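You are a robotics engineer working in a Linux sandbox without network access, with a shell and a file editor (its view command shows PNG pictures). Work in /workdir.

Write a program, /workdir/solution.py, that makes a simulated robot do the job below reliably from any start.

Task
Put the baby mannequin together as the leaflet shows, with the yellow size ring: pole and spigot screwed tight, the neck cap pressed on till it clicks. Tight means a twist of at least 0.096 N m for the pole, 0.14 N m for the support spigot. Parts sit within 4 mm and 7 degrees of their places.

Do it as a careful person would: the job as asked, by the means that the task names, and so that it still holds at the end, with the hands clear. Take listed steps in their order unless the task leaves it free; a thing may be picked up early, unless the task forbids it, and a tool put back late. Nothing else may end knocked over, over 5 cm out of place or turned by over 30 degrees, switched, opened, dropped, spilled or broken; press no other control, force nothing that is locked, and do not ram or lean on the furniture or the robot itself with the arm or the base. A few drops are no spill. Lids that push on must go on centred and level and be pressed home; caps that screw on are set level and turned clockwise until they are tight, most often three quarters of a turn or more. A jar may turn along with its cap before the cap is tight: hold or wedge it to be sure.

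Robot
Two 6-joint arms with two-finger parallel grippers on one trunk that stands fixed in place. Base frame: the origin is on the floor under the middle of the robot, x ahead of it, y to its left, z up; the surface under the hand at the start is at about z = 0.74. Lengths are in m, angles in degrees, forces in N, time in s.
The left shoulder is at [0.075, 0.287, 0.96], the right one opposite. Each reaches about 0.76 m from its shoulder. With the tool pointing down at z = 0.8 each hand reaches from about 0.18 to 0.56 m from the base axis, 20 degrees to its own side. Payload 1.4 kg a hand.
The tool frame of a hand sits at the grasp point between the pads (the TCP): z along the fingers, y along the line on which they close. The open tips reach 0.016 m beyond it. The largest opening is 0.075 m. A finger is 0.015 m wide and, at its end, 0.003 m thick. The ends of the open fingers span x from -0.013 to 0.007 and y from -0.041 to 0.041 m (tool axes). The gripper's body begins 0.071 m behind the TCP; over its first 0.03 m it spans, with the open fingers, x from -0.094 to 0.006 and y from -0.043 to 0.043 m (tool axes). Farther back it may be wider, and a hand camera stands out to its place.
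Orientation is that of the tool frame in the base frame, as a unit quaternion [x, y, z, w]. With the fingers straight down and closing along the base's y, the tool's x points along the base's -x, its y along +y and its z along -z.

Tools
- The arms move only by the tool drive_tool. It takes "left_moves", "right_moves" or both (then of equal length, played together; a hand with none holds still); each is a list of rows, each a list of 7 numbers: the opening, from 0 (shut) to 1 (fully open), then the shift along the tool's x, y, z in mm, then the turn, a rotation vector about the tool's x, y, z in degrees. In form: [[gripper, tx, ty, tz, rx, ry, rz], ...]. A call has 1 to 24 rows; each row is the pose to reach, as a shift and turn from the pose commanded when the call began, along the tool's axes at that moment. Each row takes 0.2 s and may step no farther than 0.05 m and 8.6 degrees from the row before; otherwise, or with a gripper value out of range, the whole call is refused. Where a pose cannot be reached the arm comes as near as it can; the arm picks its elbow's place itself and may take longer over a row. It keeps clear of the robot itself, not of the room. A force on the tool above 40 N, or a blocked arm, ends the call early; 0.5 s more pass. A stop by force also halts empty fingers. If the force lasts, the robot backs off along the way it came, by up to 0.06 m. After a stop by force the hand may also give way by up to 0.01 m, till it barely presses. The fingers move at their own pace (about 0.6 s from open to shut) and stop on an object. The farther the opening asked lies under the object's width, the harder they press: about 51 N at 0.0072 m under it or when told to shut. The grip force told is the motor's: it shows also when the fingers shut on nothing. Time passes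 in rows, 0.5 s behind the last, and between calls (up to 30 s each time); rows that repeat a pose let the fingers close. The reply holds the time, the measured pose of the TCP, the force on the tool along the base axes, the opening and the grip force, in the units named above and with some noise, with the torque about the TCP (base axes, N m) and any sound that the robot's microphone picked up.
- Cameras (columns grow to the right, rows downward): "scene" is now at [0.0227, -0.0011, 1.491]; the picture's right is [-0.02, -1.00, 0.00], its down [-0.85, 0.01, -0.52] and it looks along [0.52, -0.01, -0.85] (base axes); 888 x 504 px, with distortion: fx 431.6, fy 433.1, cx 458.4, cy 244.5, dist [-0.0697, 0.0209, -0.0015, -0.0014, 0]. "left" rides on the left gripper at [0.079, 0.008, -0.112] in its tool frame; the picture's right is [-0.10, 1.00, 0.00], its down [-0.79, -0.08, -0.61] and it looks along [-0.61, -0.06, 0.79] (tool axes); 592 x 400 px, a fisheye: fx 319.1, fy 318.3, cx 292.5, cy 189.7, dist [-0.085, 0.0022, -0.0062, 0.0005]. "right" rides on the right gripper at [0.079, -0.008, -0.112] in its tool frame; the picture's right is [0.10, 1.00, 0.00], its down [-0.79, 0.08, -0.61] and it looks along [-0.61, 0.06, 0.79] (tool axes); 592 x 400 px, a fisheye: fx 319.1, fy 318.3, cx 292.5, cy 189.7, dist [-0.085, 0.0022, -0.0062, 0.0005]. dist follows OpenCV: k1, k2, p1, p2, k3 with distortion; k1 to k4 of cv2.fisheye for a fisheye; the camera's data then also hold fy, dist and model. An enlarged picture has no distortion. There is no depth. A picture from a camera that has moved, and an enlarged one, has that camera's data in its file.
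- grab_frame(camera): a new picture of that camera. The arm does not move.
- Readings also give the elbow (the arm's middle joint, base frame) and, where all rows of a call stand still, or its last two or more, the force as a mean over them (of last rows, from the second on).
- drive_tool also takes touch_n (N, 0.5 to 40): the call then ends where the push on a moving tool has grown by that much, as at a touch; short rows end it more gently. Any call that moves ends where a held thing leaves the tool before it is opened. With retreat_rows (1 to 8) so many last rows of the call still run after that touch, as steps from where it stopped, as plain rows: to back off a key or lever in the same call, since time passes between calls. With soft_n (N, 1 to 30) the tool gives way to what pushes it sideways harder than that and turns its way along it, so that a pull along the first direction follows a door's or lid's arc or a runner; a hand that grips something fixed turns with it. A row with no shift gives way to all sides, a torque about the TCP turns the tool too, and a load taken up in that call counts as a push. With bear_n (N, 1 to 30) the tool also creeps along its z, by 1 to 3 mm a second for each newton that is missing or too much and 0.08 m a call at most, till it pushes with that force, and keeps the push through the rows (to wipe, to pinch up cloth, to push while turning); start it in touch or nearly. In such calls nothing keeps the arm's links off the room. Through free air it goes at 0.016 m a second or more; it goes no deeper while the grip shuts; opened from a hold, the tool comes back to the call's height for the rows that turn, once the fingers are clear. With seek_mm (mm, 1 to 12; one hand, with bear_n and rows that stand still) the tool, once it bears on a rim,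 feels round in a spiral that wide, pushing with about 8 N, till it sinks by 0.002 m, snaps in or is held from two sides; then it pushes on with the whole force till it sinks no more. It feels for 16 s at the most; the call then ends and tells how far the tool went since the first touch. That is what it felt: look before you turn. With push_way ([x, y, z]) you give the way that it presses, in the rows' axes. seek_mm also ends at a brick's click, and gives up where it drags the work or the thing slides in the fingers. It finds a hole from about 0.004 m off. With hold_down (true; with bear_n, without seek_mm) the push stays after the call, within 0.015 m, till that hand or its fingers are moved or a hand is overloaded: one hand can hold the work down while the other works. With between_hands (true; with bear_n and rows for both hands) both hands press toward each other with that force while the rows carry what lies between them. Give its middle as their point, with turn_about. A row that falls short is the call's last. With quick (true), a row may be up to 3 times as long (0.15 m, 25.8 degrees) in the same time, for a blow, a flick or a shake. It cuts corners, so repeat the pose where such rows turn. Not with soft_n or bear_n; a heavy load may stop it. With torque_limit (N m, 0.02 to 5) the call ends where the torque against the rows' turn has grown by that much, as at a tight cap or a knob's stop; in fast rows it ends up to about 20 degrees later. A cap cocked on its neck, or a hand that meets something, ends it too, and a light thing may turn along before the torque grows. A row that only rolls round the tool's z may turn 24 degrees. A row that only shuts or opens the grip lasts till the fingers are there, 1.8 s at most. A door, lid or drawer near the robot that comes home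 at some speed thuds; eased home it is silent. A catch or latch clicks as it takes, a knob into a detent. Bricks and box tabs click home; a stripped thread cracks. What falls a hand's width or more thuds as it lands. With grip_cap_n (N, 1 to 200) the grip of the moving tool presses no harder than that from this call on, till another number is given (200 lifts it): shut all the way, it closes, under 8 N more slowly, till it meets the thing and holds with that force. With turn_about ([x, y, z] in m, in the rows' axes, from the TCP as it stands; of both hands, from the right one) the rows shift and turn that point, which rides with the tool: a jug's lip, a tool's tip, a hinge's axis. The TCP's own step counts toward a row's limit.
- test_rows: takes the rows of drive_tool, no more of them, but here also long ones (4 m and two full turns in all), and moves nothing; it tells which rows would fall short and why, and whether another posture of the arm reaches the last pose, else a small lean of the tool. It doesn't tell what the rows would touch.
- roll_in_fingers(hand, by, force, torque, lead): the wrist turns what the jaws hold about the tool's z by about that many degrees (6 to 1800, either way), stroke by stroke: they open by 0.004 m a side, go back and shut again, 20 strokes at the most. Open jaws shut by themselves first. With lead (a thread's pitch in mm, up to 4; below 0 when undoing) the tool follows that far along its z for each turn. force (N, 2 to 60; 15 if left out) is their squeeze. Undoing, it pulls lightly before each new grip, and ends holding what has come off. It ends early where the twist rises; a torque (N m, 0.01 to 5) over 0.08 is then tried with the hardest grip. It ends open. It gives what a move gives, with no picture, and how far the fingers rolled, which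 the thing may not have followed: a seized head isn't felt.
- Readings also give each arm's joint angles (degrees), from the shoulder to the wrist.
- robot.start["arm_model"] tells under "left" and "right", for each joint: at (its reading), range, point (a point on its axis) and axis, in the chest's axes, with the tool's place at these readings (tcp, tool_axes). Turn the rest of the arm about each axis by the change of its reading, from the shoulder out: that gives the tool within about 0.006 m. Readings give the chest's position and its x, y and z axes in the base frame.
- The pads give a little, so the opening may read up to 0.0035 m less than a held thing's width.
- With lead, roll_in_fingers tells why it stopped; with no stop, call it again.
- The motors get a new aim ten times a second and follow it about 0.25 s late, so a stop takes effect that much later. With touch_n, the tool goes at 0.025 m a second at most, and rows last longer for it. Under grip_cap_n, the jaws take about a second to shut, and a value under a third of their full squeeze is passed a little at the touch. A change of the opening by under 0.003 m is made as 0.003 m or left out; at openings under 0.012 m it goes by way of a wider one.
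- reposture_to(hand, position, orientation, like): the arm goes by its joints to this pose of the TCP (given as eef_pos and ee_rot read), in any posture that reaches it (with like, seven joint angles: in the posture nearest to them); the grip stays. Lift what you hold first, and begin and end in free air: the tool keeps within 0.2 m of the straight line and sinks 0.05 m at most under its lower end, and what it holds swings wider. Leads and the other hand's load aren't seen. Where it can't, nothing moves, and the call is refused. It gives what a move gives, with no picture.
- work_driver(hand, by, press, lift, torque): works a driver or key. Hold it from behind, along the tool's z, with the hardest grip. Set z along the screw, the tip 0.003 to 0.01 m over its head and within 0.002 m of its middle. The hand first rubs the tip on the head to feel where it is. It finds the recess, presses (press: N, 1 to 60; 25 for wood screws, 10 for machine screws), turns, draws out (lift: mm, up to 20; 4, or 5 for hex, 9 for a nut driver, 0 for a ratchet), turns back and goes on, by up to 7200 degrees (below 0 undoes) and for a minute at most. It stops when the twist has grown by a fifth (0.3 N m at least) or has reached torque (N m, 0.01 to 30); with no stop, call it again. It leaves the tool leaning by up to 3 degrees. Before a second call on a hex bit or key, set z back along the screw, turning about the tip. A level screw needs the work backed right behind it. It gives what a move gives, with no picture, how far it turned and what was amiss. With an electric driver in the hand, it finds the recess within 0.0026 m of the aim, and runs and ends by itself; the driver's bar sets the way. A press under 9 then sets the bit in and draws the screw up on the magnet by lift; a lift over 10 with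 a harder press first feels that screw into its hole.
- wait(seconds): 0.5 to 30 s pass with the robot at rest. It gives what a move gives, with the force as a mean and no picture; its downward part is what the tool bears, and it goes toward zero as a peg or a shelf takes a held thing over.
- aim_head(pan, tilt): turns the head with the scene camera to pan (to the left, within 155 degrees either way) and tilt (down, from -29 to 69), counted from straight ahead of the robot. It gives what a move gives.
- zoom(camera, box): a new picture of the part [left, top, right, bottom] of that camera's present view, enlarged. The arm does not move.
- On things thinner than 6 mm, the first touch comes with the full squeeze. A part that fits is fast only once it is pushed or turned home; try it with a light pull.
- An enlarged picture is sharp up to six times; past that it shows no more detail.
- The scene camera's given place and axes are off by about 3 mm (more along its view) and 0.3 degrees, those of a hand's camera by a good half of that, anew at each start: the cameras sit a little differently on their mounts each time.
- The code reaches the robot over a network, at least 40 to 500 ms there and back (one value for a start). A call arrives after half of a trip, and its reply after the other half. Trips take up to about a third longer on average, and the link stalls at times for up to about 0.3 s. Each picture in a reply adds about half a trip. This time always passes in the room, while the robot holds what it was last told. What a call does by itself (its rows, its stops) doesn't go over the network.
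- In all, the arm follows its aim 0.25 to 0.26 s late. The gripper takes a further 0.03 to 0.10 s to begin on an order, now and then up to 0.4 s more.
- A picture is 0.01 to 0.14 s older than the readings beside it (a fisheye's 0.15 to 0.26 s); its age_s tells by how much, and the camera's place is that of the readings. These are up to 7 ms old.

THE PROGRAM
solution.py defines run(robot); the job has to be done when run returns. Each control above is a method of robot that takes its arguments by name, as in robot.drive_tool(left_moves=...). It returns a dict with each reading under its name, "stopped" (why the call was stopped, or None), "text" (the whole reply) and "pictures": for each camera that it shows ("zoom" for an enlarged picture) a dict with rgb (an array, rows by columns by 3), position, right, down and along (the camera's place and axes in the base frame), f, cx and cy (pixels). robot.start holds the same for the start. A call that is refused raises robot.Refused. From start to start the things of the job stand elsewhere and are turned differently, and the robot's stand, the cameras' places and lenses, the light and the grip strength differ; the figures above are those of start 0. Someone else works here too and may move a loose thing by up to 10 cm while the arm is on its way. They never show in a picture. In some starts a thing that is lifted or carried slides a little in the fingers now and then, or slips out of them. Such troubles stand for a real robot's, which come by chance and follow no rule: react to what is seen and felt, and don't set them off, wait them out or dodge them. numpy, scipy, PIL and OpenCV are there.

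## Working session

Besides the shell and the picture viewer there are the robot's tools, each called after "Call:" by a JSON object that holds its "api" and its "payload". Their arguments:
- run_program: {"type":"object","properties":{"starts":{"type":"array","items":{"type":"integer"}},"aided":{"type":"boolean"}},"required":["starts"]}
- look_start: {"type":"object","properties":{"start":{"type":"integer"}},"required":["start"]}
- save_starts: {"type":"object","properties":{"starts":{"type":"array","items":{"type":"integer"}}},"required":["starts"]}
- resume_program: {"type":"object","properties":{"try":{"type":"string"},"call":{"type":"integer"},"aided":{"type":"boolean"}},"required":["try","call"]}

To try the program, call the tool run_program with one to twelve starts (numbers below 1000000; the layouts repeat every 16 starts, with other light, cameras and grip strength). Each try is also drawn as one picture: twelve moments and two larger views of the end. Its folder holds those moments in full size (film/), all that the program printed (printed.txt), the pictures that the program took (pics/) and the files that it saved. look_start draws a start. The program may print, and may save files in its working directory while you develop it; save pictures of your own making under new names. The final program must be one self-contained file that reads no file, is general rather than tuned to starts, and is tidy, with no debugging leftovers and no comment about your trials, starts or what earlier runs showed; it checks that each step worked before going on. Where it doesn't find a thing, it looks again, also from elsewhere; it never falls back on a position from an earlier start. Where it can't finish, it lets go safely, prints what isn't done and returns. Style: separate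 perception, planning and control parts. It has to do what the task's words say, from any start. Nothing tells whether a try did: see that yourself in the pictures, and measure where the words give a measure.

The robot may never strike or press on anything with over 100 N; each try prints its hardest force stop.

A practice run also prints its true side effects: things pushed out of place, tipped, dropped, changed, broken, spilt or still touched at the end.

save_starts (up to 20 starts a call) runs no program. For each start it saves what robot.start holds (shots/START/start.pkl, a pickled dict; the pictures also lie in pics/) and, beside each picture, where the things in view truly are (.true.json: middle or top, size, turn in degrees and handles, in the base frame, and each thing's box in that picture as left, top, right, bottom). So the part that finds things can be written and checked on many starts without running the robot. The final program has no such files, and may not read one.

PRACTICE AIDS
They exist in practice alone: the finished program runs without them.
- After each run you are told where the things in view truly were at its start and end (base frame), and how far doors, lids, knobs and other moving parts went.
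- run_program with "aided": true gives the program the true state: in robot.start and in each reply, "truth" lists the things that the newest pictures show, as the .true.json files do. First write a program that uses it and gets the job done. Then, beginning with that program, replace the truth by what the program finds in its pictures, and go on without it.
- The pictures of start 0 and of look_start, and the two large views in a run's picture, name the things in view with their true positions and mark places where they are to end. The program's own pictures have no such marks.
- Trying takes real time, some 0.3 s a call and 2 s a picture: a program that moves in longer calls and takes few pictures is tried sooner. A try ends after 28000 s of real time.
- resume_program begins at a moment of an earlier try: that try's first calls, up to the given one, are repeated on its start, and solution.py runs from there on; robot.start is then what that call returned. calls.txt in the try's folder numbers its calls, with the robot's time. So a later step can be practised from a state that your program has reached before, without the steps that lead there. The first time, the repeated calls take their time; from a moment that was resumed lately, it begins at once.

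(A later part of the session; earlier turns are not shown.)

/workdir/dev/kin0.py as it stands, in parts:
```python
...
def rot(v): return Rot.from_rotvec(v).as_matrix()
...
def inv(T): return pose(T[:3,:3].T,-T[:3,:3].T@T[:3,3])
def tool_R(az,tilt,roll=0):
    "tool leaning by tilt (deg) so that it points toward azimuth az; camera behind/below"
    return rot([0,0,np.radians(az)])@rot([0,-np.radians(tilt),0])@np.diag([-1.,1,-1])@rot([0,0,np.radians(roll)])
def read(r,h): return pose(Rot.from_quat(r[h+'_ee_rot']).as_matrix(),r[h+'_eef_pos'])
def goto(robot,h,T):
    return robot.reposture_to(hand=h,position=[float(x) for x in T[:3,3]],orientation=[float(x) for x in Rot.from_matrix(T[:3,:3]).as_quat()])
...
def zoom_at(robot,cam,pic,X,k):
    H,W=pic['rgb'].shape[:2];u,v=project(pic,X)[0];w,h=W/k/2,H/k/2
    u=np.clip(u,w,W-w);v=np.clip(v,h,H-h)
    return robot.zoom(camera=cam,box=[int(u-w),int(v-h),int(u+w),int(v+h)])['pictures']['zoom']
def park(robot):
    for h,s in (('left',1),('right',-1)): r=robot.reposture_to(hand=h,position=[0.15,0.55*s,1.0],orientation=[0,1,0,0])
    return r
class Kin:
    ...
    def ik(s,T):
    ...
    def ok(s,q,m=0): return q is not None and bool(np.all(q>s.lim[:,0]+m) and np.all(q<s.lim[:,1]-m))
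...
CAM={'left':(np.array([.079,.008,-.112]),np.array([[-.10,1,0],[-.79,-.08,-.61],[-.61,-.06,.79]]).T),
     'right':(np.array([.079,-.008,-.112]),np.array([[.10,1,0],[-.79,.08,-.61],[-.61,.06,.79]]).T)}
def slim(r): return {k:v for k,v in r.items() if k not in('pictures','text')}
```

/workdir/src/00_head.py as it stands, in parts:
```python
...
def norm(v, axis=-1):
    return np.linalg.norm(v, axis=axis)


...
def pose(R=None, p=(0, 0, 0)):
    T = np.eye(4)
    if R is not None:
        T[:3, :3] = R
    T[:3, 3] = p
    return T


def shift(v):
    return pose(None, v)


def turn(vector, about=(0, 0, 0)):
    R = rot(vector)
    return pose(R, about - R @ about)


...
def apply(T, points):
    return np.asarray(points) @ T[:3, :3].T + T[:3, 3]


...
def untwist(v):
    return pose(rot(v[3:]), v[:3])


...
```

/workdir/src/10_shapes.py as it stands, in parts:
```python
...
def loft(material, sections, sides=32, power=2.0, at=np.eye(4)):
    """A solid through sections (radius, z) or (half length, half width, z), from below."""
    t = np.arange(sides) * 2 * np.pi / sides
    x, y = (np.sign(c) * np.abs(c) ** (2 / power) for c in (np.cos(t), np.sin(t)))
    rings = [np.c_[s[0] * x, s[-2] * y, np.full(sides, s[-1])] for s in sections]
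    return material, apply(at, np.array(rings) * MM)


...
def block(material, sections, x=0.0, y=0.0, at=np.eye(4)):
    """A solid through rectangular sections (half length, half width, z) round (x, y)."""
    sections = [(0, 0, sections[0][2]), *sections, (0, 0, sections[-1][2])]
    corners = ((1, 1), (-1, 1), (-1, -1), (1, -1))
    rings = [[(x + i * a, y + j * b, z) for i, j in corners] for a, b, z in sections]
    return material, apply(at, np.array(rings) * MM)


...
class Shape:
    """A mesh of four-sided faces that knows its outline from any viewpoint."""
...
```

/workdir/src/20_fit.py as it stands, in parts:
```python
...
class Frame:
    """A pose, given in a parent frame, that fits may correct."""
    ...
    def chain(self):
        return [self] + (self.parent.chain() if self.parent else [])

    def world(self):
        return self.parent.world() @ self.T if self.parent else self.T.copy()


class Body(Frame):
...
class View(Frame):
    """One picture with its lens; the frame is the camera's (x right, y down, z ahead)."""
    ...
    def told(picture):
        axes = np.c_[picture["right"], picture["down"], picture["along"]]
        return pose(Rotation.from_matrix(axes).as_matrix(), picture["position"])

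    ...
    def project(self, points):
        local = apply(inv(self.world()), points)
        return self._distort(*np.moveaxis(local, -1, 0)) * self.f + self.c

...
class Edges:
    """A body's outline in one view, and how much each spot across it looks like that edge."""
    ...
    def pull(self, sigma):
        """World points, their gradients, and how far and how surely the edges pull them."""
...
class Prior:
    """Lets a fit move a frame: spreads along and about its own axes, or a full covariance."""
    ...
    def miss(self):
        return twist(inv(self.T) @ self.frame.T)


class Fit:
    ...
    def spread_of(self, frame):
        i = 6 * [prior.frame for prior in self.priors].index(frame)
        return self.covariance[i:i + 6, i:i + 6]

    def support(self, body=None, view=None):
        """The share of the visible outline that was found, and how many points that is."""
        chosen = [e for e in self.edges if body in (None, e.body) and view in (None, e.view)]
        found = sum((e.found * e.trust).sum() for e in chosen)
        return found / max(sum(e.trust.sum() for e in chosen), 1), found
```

View /tmp/a.png

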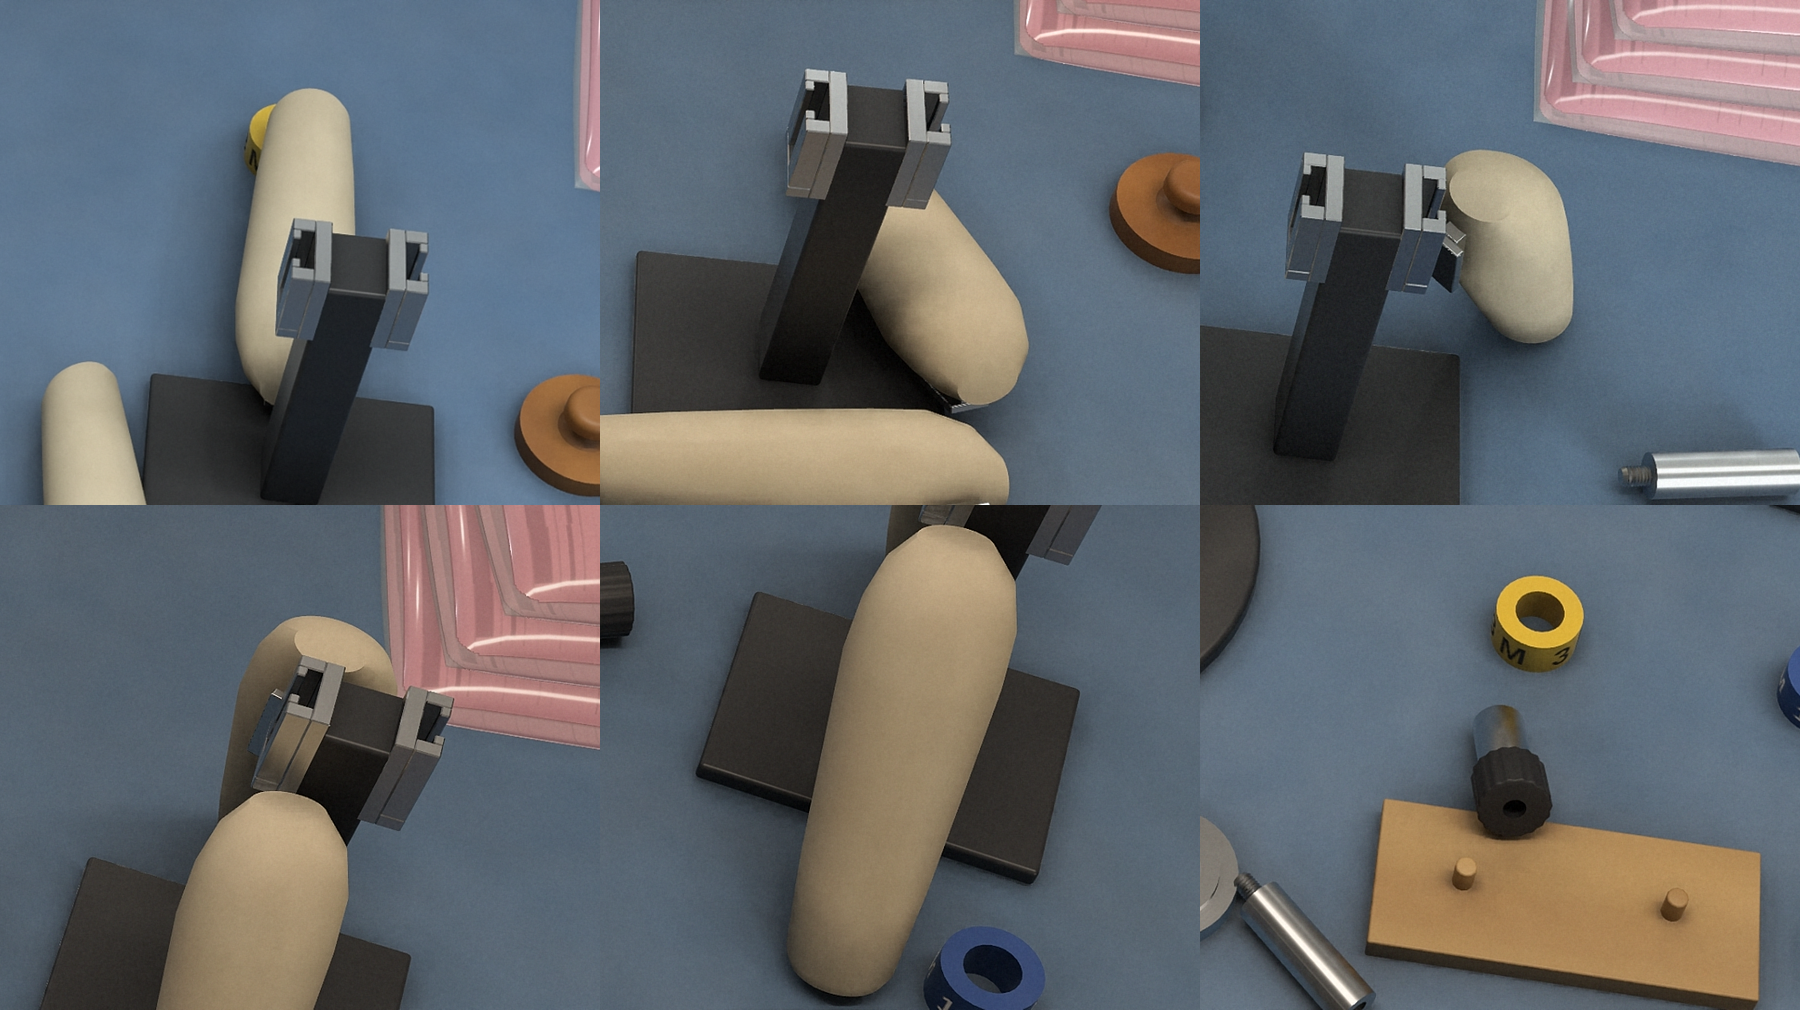

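```bash
cd /workdir
cat > dev/lib.py <<'EOF'
import glob,os,pickle,json,time,sys
import numpy as np
from PIL import Image
np.set_printoptions(precision=3,suppress=True,linewidth=170)
for _f in sorted(glob.glob('/workdir/src/*.py')): exec(compile(open(_f).read(),_f,'exec'))
def loadpic(path):
    p=json.load(open(path[:-4]+'.json'));p={k:(np.array(v) if isinstance(v,list) else v) for k,v in p.items()}
    p['rgb']=np.array(Image.open(path).convert('RGB'));return p
def mkview(p,*a):
    v=View(p,*a);v.rgb=p['rgb'];return v
def draw(view,bodies,fit=None,scale=1,crop=None,scenery=()):
    img=cv2.resize(view.rgb,None,fx=scale,fy=scale,interpolation=cv2.INTER_CUBIC);allp=[]
    for b in bodies:
        es=[e for e in fit.edges if e.view is view and e.body is b] if fit else [Edges(view,b,list(bodies)+list(scenery),.002,300)]
        for e in es:
            if not e.count: continue
            P=view.project(apply(b.world(),e.local));allp.append(P);fo=e.found if fit else np.ones(len(P))
            for p,f in zip(P,fo): cv2.circle(img,tuple(int(x) for x in ((p+.5)*scale-.5)*16),14,(0,255,0) if f>.4 else (255,0,0),-1,cv2.LINE_AA,4)
    if crop and allp:
        P=np.concatenate(allp);c=(P.min(0)+P.max(0))/2*scale
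        img=cv2.getRectSubPix(img,crop,(float(int(c[0])),float(int(c[1]))))
    return img
def grid(imgs,cols,path='/tmp/a.png'):
    W=max(i.shape[1] for i in imgs);H=max(i.shape[0] for i in imgs)
    im=Image.new('RGB',(W*cols,H*((len(imgs)+cols-1)//cols)))
    for k,i in enumerate(imgs): im.paste(Image.fromarray(i),((k%cols)*W,(k//cols)*H))
    im.save(path)
EOF
cat > dev/shapefit.py <<'EOF'
exec(open('/workdir/dev/lib.py').read())
def slot(p,x,z,at):
    "x: inner face of back plate's outer side; z: top"
    b,c,l,w,h=x,x+p['gap'],x+p['gap']+p['lip'],p['w'],p['sh']
    out=[box(STEEL,(b-p['back'],b),(-w,w),(z-h,z),at),box(STEEL,(b,l),(-w,w),(z-h,z-h+p['floor']),at)]
    for s in(1,-1):
        out+=[box(STEEL,(b,l),sorted((s*p['in'],s*w)),(z-h+p['floor'],z),at),box(STEEL,(c,l),sorted((s*p['op'],s*p['in'])),(z-h+p['floor'],z),at)]
    return out
FLIP=turn(UP*np.pi)
def tenon(p,z): return block(WOOD,[(p['ta'],p['tb'],z),(p['ta'],p['tb'],z+p['th']-p['tc']),(p['ta']-p['td'],p['tb']-p['td'],z+p['th'])])
def armshape(p):
    n=7;sec=[(p[f'a{i}'],p[f'b{i}'],p[f'z{i}']) for i in range(n)]
    m,r=rod(CREAM,sec,sides=24)
    cx=np.array([p['c0']]+[p[f'c{i}'] for i in range(n)]+[p[f'c{n-1}']])*MM
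    r[:,:,0]+=cx[:,None]
    return [(m,r),box(STEEL,(0,p['tt']),(-p['tw'],p['tw']),(0,p['tl'])),box(STEEL,(p['tt'],p['tt']+9),(-p['sw'],p['sw']),(p['s0'],p['s1']))]
SL=dict(gap=4.,lip=3,w=13.,sh=30,back=4,floor=3,**{'in':9.5,'op':5})
MODELS={
'foot':(dict(R=85,h=10,c=1,r=11.5,hb=21,cb=1,rs=4,top=33,cs=1.2),lambda p:[rod(BLACK,[(p['R'],0),(p['R'],p['h']-p['c']),(p['R']-p['c'],p['h'])],sides=64),rod(STEEL,[(p['r'],p['h']),(p['r'],p['hb']-p['cb']),(p['r']-p['cb'],p['hb'])]),rod(STEEL,[(p['rs'],p['hb']),(p['rs'],p['top']-p['cs']),(p['rs']-p['cs'],p['top'])],sides=16)]),
'cover':(dict(R=27,h=9,r=19.5,H=12,ri=12.5),lambda p:[loft(STEEL,[(p['ri'],0),(p['R'],0),(p['R'],p['h']),(p['r'],p['h']),(p['r'],p['H']),(p['ri'],p['H']),(p['ri'],0)],sides=40)]),
'yellow':(dict(R=17,H=18,ri=9.8),lambda p:[loft(YELLOW,[(p['ri'],0),(p['R'],0),(p['R'],p['H']),(p['ri'],p['H']),(p['ri'],0)])]),
'neck':(dict(R=27,R2=27,H=35,r=5.5,top=43,c=1),lambda p:[rod(CREAM,[(p['R'],0),(p['R2'],p['H'])],sides=40),rod(STEEL,[(p['r'],p['H']),(p['r'],p['top']-p['c']),(p['r']-p['c'],p['top'])],sides=20)]),
'cap':(dict(R=27.5,H=10,r=9,r2=12,z2=21,r3=9,top=27),lambda p:[rod(WOOD,[(p['R'],0),(p['R'],p['H'])],sides=40),rod(WOOD,[(p['r'],p['H']),(p['r'],p['z2']-6),(p['r2']-.7,p['z2']-3),(p['r2'],p['z2']),(p['r2']-.7,p['z2']+3.2),(p['r3'],p['top'])],sides=24)]),
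'pole':(dict(R=9,H=55,r=4,top=66,c=1.2,ri=4.3),lambda p:[loft(STEEL,[(0,12),(p['ri'],12),(p['ri'],0),(p['R'],0),(p['R'],p['H']),(0,p['H'])]),rod(STEEL,[(p['r'],p['H']),(p['r'],p['top']-p['c']),(p['r']-p['c'],p['top'])],sides=16)]),
'spigot':(dict(R=13.3,H=22,r=10,top=54,c=4,d=3,ri=4.3),lambda p:[loft(BLACK,[(0,12),(p['ri'],12),(p['ri'],0),(p['R'],0),(p['R'],p['H']),(0,p['H'])]),rod(STEEL,[(p['r'],p['H']),(p['r'],p['top']-p['c']),(p['r']-p['d'],p['top'])])]),
'waist':(dict(a0=75,b0=58,a1=74,b1=60,z1=25,a2=71,b2=58,z2=50,a3=68,b3=54,H=74,n=2.4,ta=25,tb=14,th=20,tc=3,td=3),lambda p:[rod(CREAM,[(p['a0'],p['b0'],0),(p['a1'],p['b1'],25),(p['a2'],p['b2'],50),(p['a3'],p['b3'],p['H'])],sides=48,power=p['n']),tenon(p,p['H'])]),
'hip':(dict(a0=74,b0=55,z0=55,a1=78,b1=59,z1=80,a3=75,b3=58,H=114,n=2.4,ta=25,tb=14,th=20,tc=3,td=3,lx=46,l0=28,l1=32,m0=30,m1=38),lambda p:[rod(CREAM,[(p['a0'],p['b0'],p['z0']),(p['a1'],p['b1'],p['z1']),(p['a3'],p['b3'],p['H'])],sides=48,power=p['n']),tenon(p,p['H'])]+[rod(CREAM,[(p['l0'],p['m0'],0),(p['l1'],p['m1'],p['z0'])],at=shift((s*p['lx']*MM,0,0))) for s in(1,-1)]),
'chest':(dict(a0=68,b0=54,a1=70,b1=57,z1=35,a2=73,b2=52,z2=70,a3=70,b3=42,z3=92,a4=52,b4=32,z4=107,a5=28,b5=26,H=115,n=2.4,r=14,top=137,c=4,d=2.5,sx=76,sz=90,**SL),lambda p:[rod(CREAM,[(p['a0'],p['b0'],0)]+[(p[f'a{i}'],p[f'b{i}'],p[f'z{i}']) for i in(1,2,3,4)]+[(p['a5'],p['b5'],p['H'])],sides=48,power=p['n']),rod(WOOD,[(p['r'],p['H']),(p['r'],p['top']-p['c']),(p['r']-p['d'],p['top'])])]+slot(p,p['sx'],p['sz'],np.eye(4))+slot(p,p['sx'],p['sz'],FLIP)),
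'board':(dict(a=70,b=30,h=12,x=35,r=3.5,top=24),lambda p:[box(BOARD,(-p['a'],p['a']),(-p['b'],p['b']),(0,p['h']))]+[rod(BOARD,[(p['r'],p['h']),(p['r'],p['top']-1),(p['r']-1,p['top'])],sides=16,at=shift((s*p['x']*MM,0,0))) for s in(1,-1)]),
'holder':(dict(a=60,b=45,h=8,pa=10,pb=13,H=150,sx=14,sz=155,**SL),lambda p:[box(BLACK,(-p['a'],p['a']),(-p['b'],p['b']),(0,p['h'])),box(BLACK,(-p['pa'],p['pa']),(-p['pb'],p['pb']),(p['h'],p['H']))]+slot(p,p['sx'],p['sz'],np.eye(4))+slot(p,p['sx'],p['sz'],FLIP)),
'arm':(dict(a0=16,b0=16,z0=-106,c0=62,a1=19,b1=20,z1=-70,c1=53,a2=22,b2=23,z2=-35,c2=44,a3=23.5,b3=25,z3=-5,c3=36,a4=22,b4=23,z4=15,c4=31,a5=17,b5=17,z5=30,c5=26,a6=10,b6=10,z6=38,c6=22,tt=3,tw=8.5,tl=22,sw=4,s0=3,s1=19),armshape),
}
NAMES={'mannequin foot':'foot','cover ring':'cover','yellow size ring':'yellow','hip piece':'hip','waist piece':'waist','chest piece':'chest','neck piece':'neck','mannequin arm':'arm','pole':'pole','support spigot':'spigot','neck cap':'cap','peg board':'board','arm holder':'holder','blue size ring':'blue'}
P={k:dict(v[0]) for k,v in MODELS.items()}
if os.path.exists('/workdir/dev/params.json'):
    for k,v in json.load(open('/workdir/dev/params.json')).items(): P[k].update({a:b for a,b in v.items() if a in P[k]})
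def saveP(): json.dump({k:{a:round(float(b),2) for a,b in v.items()} for k,v in P.items()},open('/workdir/dev/params.json','w'))
def mk(name):
    if name=='blue': return Shape(*[(BLUE,r) for m,r in MODELS['yellow'][1](P['yellow'])])
    return Shape(*MODELS[name][1](P[name]))
def verts(name,p): return np.concatenate([r.reshape(-1,3) for m,r in MODELS[name][1](p)])
def shapefit(name,groups,reach,fixed=(),sd=2.0,count=300,iters=(0.5,0.35,0.25,0.18)):
    "groups: list of (views, body, priors, scenery); priors are private to the group"
    keys=[k for k in P[name] if k not in fixed]
    for share in iters:
        shape=mk(name);V=verts(name,P[name]);D=np.array([(verts(name,{**P[name],k:P[name][k]+.01})-V)/.01 for k in keys])
        tree=cKDTree(V);E=shape.edges;ei=tree.query(E.reshape(-1,3))[1].reshape(-1,2)
        m=len(keys);Hs=np.diag([(0.1 if k=='n' else sd)**-2. for k in keys]);gs=np.zeros(m);back=[];sup=[]
        for views,body,priors,scen in groups:
            body.shape=shape;n=6*len(priors);H=np.zeros((n+m,n+m));g=np.zeros(n+m)
            for v in views:
                e=Edges(v,body,scen,reach,count)
                if not e.count: continue
                sigma=max(share*reach*e.scale,.8);pts,gr,gap,w=e.pull(sigma);sup.append(e.found.mean())
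                run=E[:,1]-E[:,0];t=(np.einsum('ij,kj->ik',e.local,run)-(E[:,0]*run).sum(1))/(run*run).sum(1);t=t.clip(0,1)
                j=norm(E[None,:,0]+t[...,None]*run-e.local[:,None]).argmin(1);t=t[np.arange(len(j)),j][:,None]
                dX=D[:,ei[j,0]]*(1-t)+D[:,ei[j,1]]*t
                J=np.zeros((len(pts),n+m));J[:,n:]=(dX*(gr@body.world()[:3,:3])).sum(2).T
                for i,pr in enumerate(priors):
                    sg=(pr.frame in body.chain())-(pr.frame in v.chain())
                    if sg: W=pr.frame.world();l=gr@W[:3,:3];J[:,6*i:6*i+6]=sg*np.c_[l,np.cross(apply(inv(W),pts),l)]
                w=w/(sigma**2+(.25*MM*e.scale)**2);H+=(J.T*w)@J;g+=J.T@(w*gap)
            for i,pr in enumerate(priors):
                s=slice(6*i,6*i+6);H[s,s]+=pr.information;g[s]-=pr.information@pr.miss()
            A=np.linalg.inv(H[:n,:n]);B=H[:n,n:];Hs+=H[n:,n:]-B.T@A@B;gs+=g[n:]-B.T@A@g[:n];back.append((A,B,g[:n],priors))
        d=np.linalg.solve(Hs,gs)
        for k,x in zip(keys,d): P[name][k]+=x
        for A,B,g,priors in back:
            for pr,mv in zip(priors,(A@(g-B@d)).reshape(-1,6)): pr.frame.T=pr.frame.T@untwist(mv)
    shape=mk(name)
    for _,b,_,_ in groups: b.shape=shape
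    sdv=np.sqrt(np.diag(np.linalg.inv(Hs)))
    return f'{name} sup {np.mean(sup):.2f} '+' '.join(f'{k}={P[name][k]:.1f}'+('?' if s>.5 else '') for k,s in zip(keys,sdv))
def load_start(s,run='009'):
    d=pickle.load(open(f'/workdir/runs/{run}_start{s}/log.pkl','rb'))
    cam=Frame(View.told(d['scene']));items=[]
    for t,z in d['z']:
        n=NAMES[t['name']];sh=mk(n);v=mkview(z,np.eye(4),cam)
        R=rot(UP*t['yaw']*DEG)
        b=Body(n,sh,pose(R,np.array(t['centre'])-R@sh.centre));b.truth=t;b.view=v
        if t['tilt']==0: b.T[2,3]=TABLE_Z
        items.append(b)
    return cam,items,d
EOF
cat > /tmp/t.py <<'EOF'
exec(open('/workdir/dev/shapefit.py').read())
S={}
for s in (0,1,2,3,8,13):
    cam,items,d=load_start(s);up=[b for b in items if b.truth['tilt']==0]
    for b in up: b.prior=Prior(b,[.0004,.0004,.00005,1e-4,1e-4,.006])
    S[s]=(cam,up,Prior(cam,[.004]*3+[.007]*3))
def camfit(reach):
    for s,(cam,up,cp) in S.items():
        sel=[b for b in up if b.name in('foot','yellow','neck','cap','board','blue')]
        f=Fit([b.view for b in sel],sel,[cp]+[b.prior for b in sel],up,reach=reach);print(s,cp.miss()*[1e3,1e3,1e3,57,57,57],f.support())
t=time.time();camfit(.012);print(time.time()-t)
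for reach in(.006,.003,.0015):
  for n in ('foot','cover','yellow','neck','cap','board','holder','waist','hip','chest'):
    r=shapefit(n,[([b.view],b,[b.prior],up) for cam,up,cp in S.values() for b in up if b.name==n],reach*(2 if n in('hip','chest','waist') else 1))
    if reach<.002: print(r)
  camfit(.002)
saveP()
cam,up,cp=S[2]
grid([draw(b.view,[b],scenery=up,crop=(600,500)) for b in up if b.name in('foot','waist','hip','chest','holder','board')],3)
grid([draw(b.view,[b],scenery=up,scale=2,crop=(440,440)) for b in up if b.name in('cover','neck','cap','yellow')],4,'/tmp/b.png')
pickle.dump({s:v[0].T for s,v in S.items()},open('/workdir/dev/cams009.pkl','wb'))
EOF
export OMP_NUM_THREADS=1 OPENBLAS_NUM_THREADS=1; time python3 /tmp/t.py | grep -v "^[0-9]* \[" ; 
```

```text
1.3116326332092285
foot sup 0.73 R=84.6 h=9.7 c=-0.0 r=11.7 hb=21.3 cb=-0.0 rs=3.4 top=34.4 cs=0.1
cover sup 0.72 R=27.2 h=8.9 r=20.1 H=11.8 ri=12.6
yellow sup 0.77 R=17.1 H=17.7 ri=9.5
neck sup 0.81 R=27.2 R2=26.7 H=33.9 r=5.9 top=42.7 c=1.4
cap sup 0.77 R=27.6 H=9.8 r=8.3 r2=12.3 z2=21.1 r3=11.6 top=24.8
board sup 0.81 a=70.2 b=30.1 h=10.8 x=36.4 r=2.3 top=15.9
holder sup 0.65 a=59.8 b=44.3 h=7.5 pa=11.8 pb=12.7 H=150.3 sx=16.1 sz=155.2 gap=2.6 lip=5.2 w=14.0 sh=34.5 back=5.9 floor=4.6 in=8.5 op=4.4
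waist sup 0.83 a0=74.9 b0=58.6 a1=74.6 b1=60.8 z1=25.0? a2=73.3 b2=59.8 z2=50.0? a3=72.4 b3=57.4 H=71.3 n=2.4 ta=25.0 tb=14.1 th=20.1 tc=1.3? td=-0.2
hip sup 0.77 a0=77.3 b0=55.7 z0=61.5 a1=78.2 b1=58.4 z1=79.5? a3=75.5 b3=59.5 H=109.9 n=2.4 ta=25.1 tb=14.0 th=19.9 tc=0.1 td=-0.1 lx=46.9 l0=28.8 l1=30.8 m0=32.7 m1=44.9
chest sup 0.78 a0=71.7 b0=56.6 a1=73.1 b1=56.2 z1=25.9? a2=74.1 b2=50.4 z2=61.8? a3=74.4 b3=42.2 z3=86.8 a4=67.7 b4=37.7 z4=98.3 a5=32.8? b5=28.1 H=116.5 n=2.4 r=14.9 top=138.5 c=4.1 d=2.9 sx=75.2 sz=85.9 gap=5.2 lip=2.7 w=13.8 sh=30.4 back=0.0 floor=0.2 in=8.4 op=4.8
real	0m17.584s
user	0m16.897s
sys	0m0.564s
```

View /tmp/a.png

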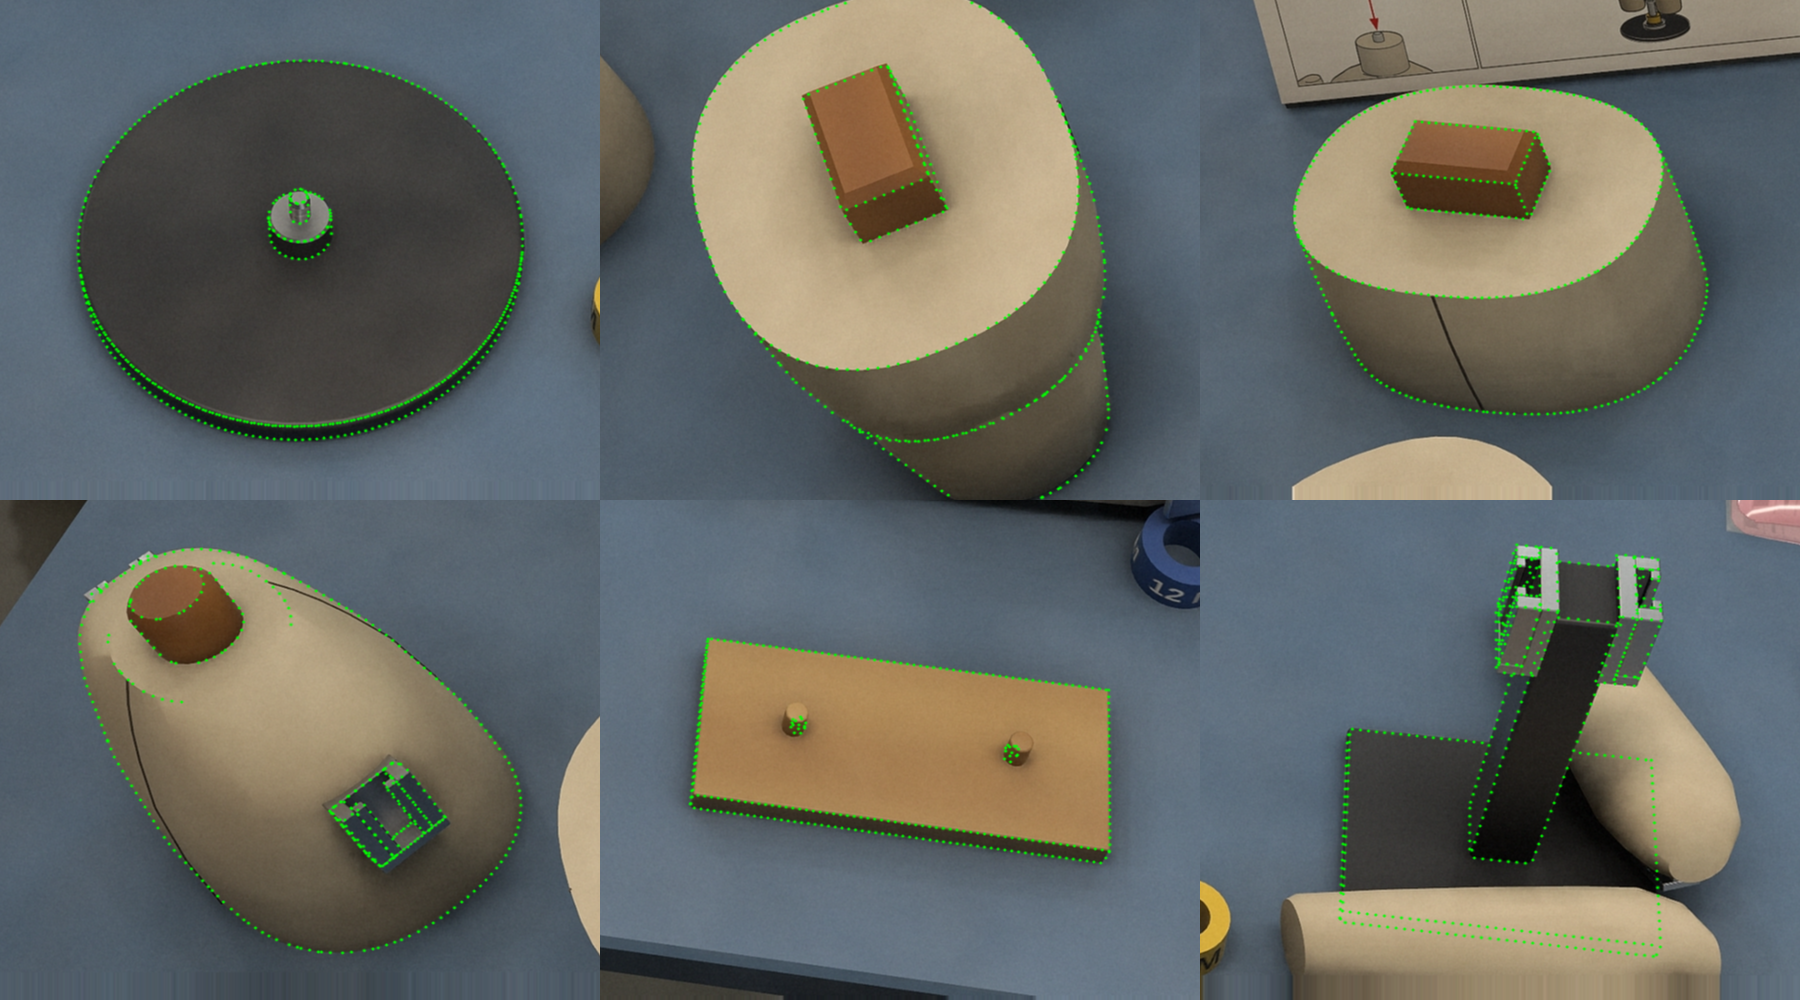

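```bash
cd /workdir; cat > /tmp/t.py <<'EOF'
exec(open('/workdir/dev/shapefit.py').read())
P['foot'].update(R=85,h=10,c=1,r=12,hb=21,cb=1,rs=4,top=33,cs=1.2)
for n,H in(('waist',70),('hip',110)): P[n].update(H=H,ta=25,tb=14,th=24,tc=4,td=3)
P['chest'].update(H=115,top=137,r=15,back=6,floor=4,sh=34,w=14,sz=85,sx=76,gap=4,lip=3)
P['holder'].update(back=6,floor=4,sh=34,w=14,sz=155,sx=16,gap=4,lip=3,b=45,h=8,pa=10)
P['board'].update(a=70,b=30,h=10,x=38,r=3.5,top=24)
P['cap'].update(R=27.5,H=10,r=9,r2=12,z2=22,r3=9,top=27);P['neck'].update(R=27,H=34,top=43);P['yellow'].update(R=17,H=18);P['cover'].update(R=27,H=12)
FIX=dict(foot=['R','top'],cover=['R','H'],yellow=['R','H'],neck=['top'],cap=['R','top'],board=['a','b','top'],holder=['a','b','sz'],waist=['th'],hip=['th'],chest=['top'])
S={};C=pickle.load(open('/workdir/dev/cams009.pkl','rb'))
for s in (0,1,2,3,8,13):
    cam,items,d=load_start(s);up=[b for b in items if b.truth['tilt']==0]
    for b in up: b.prior=Prior(b,[.0004,.0004,.00005,1e-4,1e-4,.006])
    S[s]=(cam,up,Prior(cam,[.004]*3+[.007]*3));cam.T=C[s]
def camfit(reach,show=False):
    for s,(cam,up,cp) in S.items():
        sel=[b for b in up if b.name in('foot','yellow','neck','cap','board','blue','hip','waist','cover')]
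        f=Fit([b.view for b in sel],sel,[cp]+[b.prior for b in sel],up,reach=reach)
        if show: print(s,cp.miss()*[1e3,1e3,1e3,57,57,57],np.sqrt(np.diag(f.spread_of(cam)))*[1e3,1e3,1e3,57,57,57])
camfit(.003)
for k,reach in enumerate((.0025,.0015,.0015,.001)):
  for n in FIX:
    r=shapefit(n,[([b.view],b,[b.prior],up) for cam,up,cp in S.values() for b in up if b.name==n],reach,FIX[n],sd=.5,count=500)
    if k==3: print(r)
  camfit(.002,k==3)
saveP()
pickle.dump({s:v[0].T for s,v in S.items()},open('/workdir/dev/cams009.pkl','wb'))
EOF
export OMP_NUM_THREADS=1 OPENBLAS_NUM_THREADS=1; time python3 /tmp/t.py
```

```text
foot sup 0.79 h=8.9 c=1.4 r=11.9 hb=19.6 cb=0.0 rs=3.5 cs=0.2
cover sup 0.72 h=9.2 r=20.1 ri=12.6
yellow sup 0.77 ri=9.5
neck sup 0.81 R=27.1 R2=26.6 H=34.0 r=5.9 c=1.4
cap sup 0.76 H=9.9 r=9.5 r2=12.2 z2=21.0 r3=10.5
board sup 0.82 h=10.8 x=38.1 r=3.9
holder sup 0.66 h=5.8 pa=11.8 pb=12.5 H=149.5 sx=16.0 gap=5.1 lip=2.8 w=14.3 sh=35.0 back=5.9 floor=4.2 in=8.0 op=3.9
waist sup 0.83 a0=75.2 b0=59.1 a1=74.5 b1=60.3 z1=25.0 a2=73.4 b2=59.2 z2=50.0 a3=72.3 b3=57.3 H=70.2 n=2.4 ta=25.1 tb=14.0 tc=4.2 td=2.9
hip sup 0.76 a0=77.4 b0=55.6 z0=58.7 a1=78.5 b1=58.4 z1=77.0 a3=75.7 b3=59.6 H=107.5 n=2.4 ta=25.2 tb=14.1 tc=4.2 td=2.9 lx=47.1 l0=29.2 l1=30.8 m0=34.1 m1=44.4
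chest sup 0.75 a0=72.3 b0=57.2 a1=73.2 b1=55.2 z1=29.9 a2=74.3 b2=50.3 z2=59.7 a3=74.3 b3=43.2 z3=82.2 a4=69.0 b4=38.2 z4=95.5 a5=37.5 b5=28.0 H=115.1 n=2.4 r=14.9 c=3.9 d=2.9 sx=75.6 sz=84.7 gap=4.7 lip=2.8 w=13.9 sh=34.6 back=3.1 floor=5.3 in=8.4 op=4.7
0 [  4.239  -0.424 -10.79    0.221  -0.116   0.039] [0.502 0.52  0.195 0.033 0.031 0.025]
1 [ 1.151  1.167  0.102 -0.058 -0.014  0.099] [0.536 0.503 0.18  0.032 0.034 0.027]
2 [ 1.378  2.582  3.608 -0.047 -0.085 -0.319] [0.515 0.488 0.198 0.031 0.031 0.023]
3 [ 3.784  4.076  2.485  0.235 -0.304 -0.211] [0.48  0.431 0.18  0.028 0.031 0.025]
8 [ 3.13   4.744  1.882  0.156 -0.049 -0.205] [0.509 0.497 0.195 0.03  0.03  0.023]
13 [ 0.138 -1.869  4.552 -0.05  -0.056 -0.101] [0.498 0.414 0.173 0.026 0.031 0.027]
real	0m24.995s
user	0m24.383s
sys	0m0.592s
```

```bash
cd /workdir; cat dev/kin0.py > solution.py; cat >> solution.py <<'EOF'
def run(robot):
    K={h:Kin(robot.start,h) for h in('left','right')};rng=np.random.default_rng(3)
    park(robot);robot.aim_head(pan=8,tilt=56)
    r=robot.grab_frame(camera='scene');pic=r['pictures']['scene'];out={'scene':pic,'truth':r['truth'],'z':[],'h':[]}
    names=[t['name'] for t in r['truth']]
    for c in robot.start['truth']:
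        if c['name'] not in names: out['truth'].append(c);names.append(c['name'])
    for t in out['truth']:
        if t['name']!='returns tray': out['z'].append((t,zoom_at(robot,'scene',pic,t['centre'],6)))
    for h,s in(('left',1),('right',-1)):
        n=0;off=np.radians(22)
        tg=[t for t in out['truth'] if t['centre'][1]*s>-.12 and t['name']!='returns tray']
        while n<26:
            t=tg[rng.integers(len(tg))];X=np.array(t['centre'])
            R=tool_R(rng.uniform(-180,180),rng.uniform(0,50),0)@rot([0,0,rng.uniform(-3.14,3.14)])
            d=rng.uniform(.25,.36);p=X-R@(CAM[h][0]+d*np.array([-np.sin(off),0,np.cos(off)]));T=pose(R,p);q=K[h].ik(T)
            if not K[h].ok(q,.05) or p[2]<.945 or (p+R@CAM[h][0])[2]<.96 or (p+R@[-.094,0,-.07])[2]<.96 or p[1]*s<-.1 or p[0]>.7: continue
            try: r=robot.reposture_to(hand=h,position=p.tolist(),orientation=Rot.from_matrix(R).as_quat().tolist())
            except robot.Refused: continue
            r=robot.wait(seconds=.5);n+=1
            f=robot.grab_frame(camera=h)['pictures'][h];z=zoom_at(robot,h,f,X,2.2)
            out['h'].append((h,q,slim(r),f,z,t['name']))
        if h=='left': robot.reposture_to(hand=h,position=[0.15,0.55*s,1.0],orientation=[0,1,0,0])
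    out['g']=[]
    for az,tilt,roll,p in((90,60,0,[.38,-.05,1.05]),(90,60,-85,[.38,-.05,1.05]),(0,70,0,[.5,-.1,1.05]),(90,20,180,[.35,-.1,1.])):
        try: r=goto(robot,'right',pose(tool_R(az,tilt,roll),p))
        except robot.Refused as e: print(e);continue
        r=robot.wait(seconds=.5);T=read(r,'right');out['g'].append((slim(r),zoom_at(robot,'scene',pic,T[:3,3]-.08*T[:3,2],2.2)))
    pickle.dump(out,open('log.pkl','wb'))
EOF
```

```text
(no output)
```

Call:
{"api": "run_program", "payload": {"starts": [16,21], "aided": true}}

```text
start 16: the program ran to its end; ended at 172 s after 238 calls; force stops 0; side effects: none; picture: runs/010_start16/film.png
truly, at the start (base frame, m): mannequin foot middle [0.409, 0.007, 0.756], turned 81.0 degrees; cover ring middle [0.497, -0.16, 0.746], turned -68.0 degrees; yellow size ring middle [0.408, -0.484, 0.749], turned 152.0 degrees; hip piece middle [0.462, 0.229, 0.807], turned -91.0 degrees; waist piece middle [0.61, 0.21, 0.787], turned 86.0 degrees; chest piece middle [0.45, 0.413, 0.809], turned 167.0 degrees; neck piece middle [0.362, -0.368, 0.761], turned 148.0 degrees; mannequin arm middle [0.601, -0.433, 0.763], turned 52.0 degrees; mannequin arm middle [0.546, 0.045, 0.762], turned -38.0 degrees; pole middle [0.419, -0.164, 0.749], turned -9.0 degrees; support spigot middle [0.61, -0.113, 0.752], turned 59.0 degrees; neck cap middle [0.511, -0.36, 0.753], turned -85.0 degrees; peg board middle [0.36, -0.222, 0.752], turned -83.0 degrees; blue size ring middle [0.472, -0.29, 0.749], turned -90.0 degrees; arm holder middle [0.63, -0.234, 0.817], turned -88.0 degrees
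truly, at the end (base frame, m): mannequin foot middle [0.409, 0.007, 0.756], turned 81.0 degrees; cover ring middle [0.497, -0.16, 0.746], turned -68.0 degrees; yellow size ring middle [0.408, -0.484, 0.749], turned 152.0 degrees; hip piece middle [0.462, 0.229, 0.807], turned -91.0 degrees; waist piece middle [0.61, 0.21, 0.787], turned 86.0 degrees; chest piece middle [0.45, 0.413, 0.809], turned 167.0 degrees; neck piece middle [0.362, -0.368, 0.761], turned 148.0 degrees; mannequin arm middle [0.601, -0.433, 0.763], turned 52.0 degrees; mannequin arm middle [0.546, 0.045, 0.762], turned -38.0 degrees; pole middle [0.419, -0.164, 0.749], turned -9.0 degrees; support spigot middle [0.61, -0.113, 0.752], turned 59.0 degrees; neck cap middle [0.511, -0.36, 0.753], turned -85.0 degrees; peg board middle [0.36, -0.222, 0.752], turned -83.0 degrees; blue size ring middle [0.472, -0.29, 0.749], turned -90.0 degrees; arm holder middle [0.63, -0.234, 0.817], turned -88.0 degrees
it found no way there; nothing moved

start 21: the program ran to its end; ended at 185 s after 238 calls; force stops 0; side effects: none; picture: runs/010_start21/film.png
truly, at the start (base frame, m): mannequin foot middle [0.5, 0.12, 0.756], turned -90.0 degrees; cover ring middle [0.354, 0.022, 0.746], turned 27.0 degrees; yellow size ring middle [0.683, 0.089, 0.749], turned -60.0 degrees; hip piece middle [0.4, 0.34, 0.807], turned -80.0 degrees; waist piece middle [0.575, 0.347, 0.787], turned -104.0 degrees; chest piece middle [0.566, 0.549, 0.809], turned 45.0 degrees; neck piece middle [0.709, -0.109, 0.761], turned 80.0 degrees; mannequin arm middle [0.558, -0.34, 0.762], turned 72.0 degrees; mannequin arm middle [0.492, -0.115, 0.763], turned 109.0 degrees; pole middle [0.412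, -0.167, 0.761], turned -152.0 degrees; support spigot middle [0.613, -0.022, 0.752], turned -14.0 degrees; neck cap middle [0.488, -0.379, 0.753], turned 115.0 degrees; peg board middle [0.39, -0.118, 0.752], turned -96.0 degrees; blue size ring middle [0.478, -0.201, 0.749], turned -101.0 degrees; arm holder middle [0.571, -0.136, 0.817], turned -92.0 degrees
truly, at the end (base frame, m): mannequin foot middle [0.5, 0.12, 0.756], turned -90.0 degrees; cover ring middle [0.354, 0.022, 0.746], turned 27.0 degrees; yellow size ring middle [0.683, 0.089, 0.749], turned -60.0 degrees; hip piece middle [0.4, 0.34, 0.807], turned -80.0 degrees; waist piece middle [0.575, 0.347, 0.787], turned -104.0 degrees; chest piece middle [0.566, 0.549, 0.809], turned 45.0 degrees; neck piece middle [0.709, -0.109, 0.761], turned 80.0 degrees; mannequin arm middle [0.558, -0.34, 0.762], turned 72.0 degrees; mannequin arm middle [0.492, -0.115, 0.763], turned 109.0 degrees; pole middle [0.412, -0.167, 0.761], turned -152.0 degrees; support spigot middle [0.613, -0.022, 0.752], turned -14.0 degrees; neck cap middle [0.488, -0.379, 0.753], turned 115.0 degrees; peg board middle [0.39, -0.118, 0.752], turned -96.0 degrees; blue size ring middle [0.478, -0.201, 0.749], turned -101.0 degrees; arm holder middle [0.571, -0.136, 0.817], turned -92.0 degrees
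it found no way there; nothing moved
```

```bash
cd /workdir; cat > /tmp/t.py <<'EOF'
exec(open('/workdir/dev/shapefit.py').read())
d=pickle.load(open('runs/010_start16/log.pkl','rb'))
ims=[]
for r,z in d['g']:
    v=mkview(z);T=pose(Rotation.from_quat(r['right_ee_rot']).as_matrix(),r['right_eef_pos']);im=z['rgb'].copy()
    for k in range(3):
        for t in np.arange(-.2 if k==2 else -.1,.101 if k<2 else .021,.01):
            p=v.project(apply(T,np.eye(3)[k]*t));cv2.circle(im,tuple(int(x) for x in p),3 if abs(t*20-round(t*20))<.01 else 1,[(255,0,0),(0,255,0),(0,255,255)][k],-1)
    ims.append(im)
grid(ims,2)
EOF
python3 /tmp/t.py
```

```text
(no output)
```

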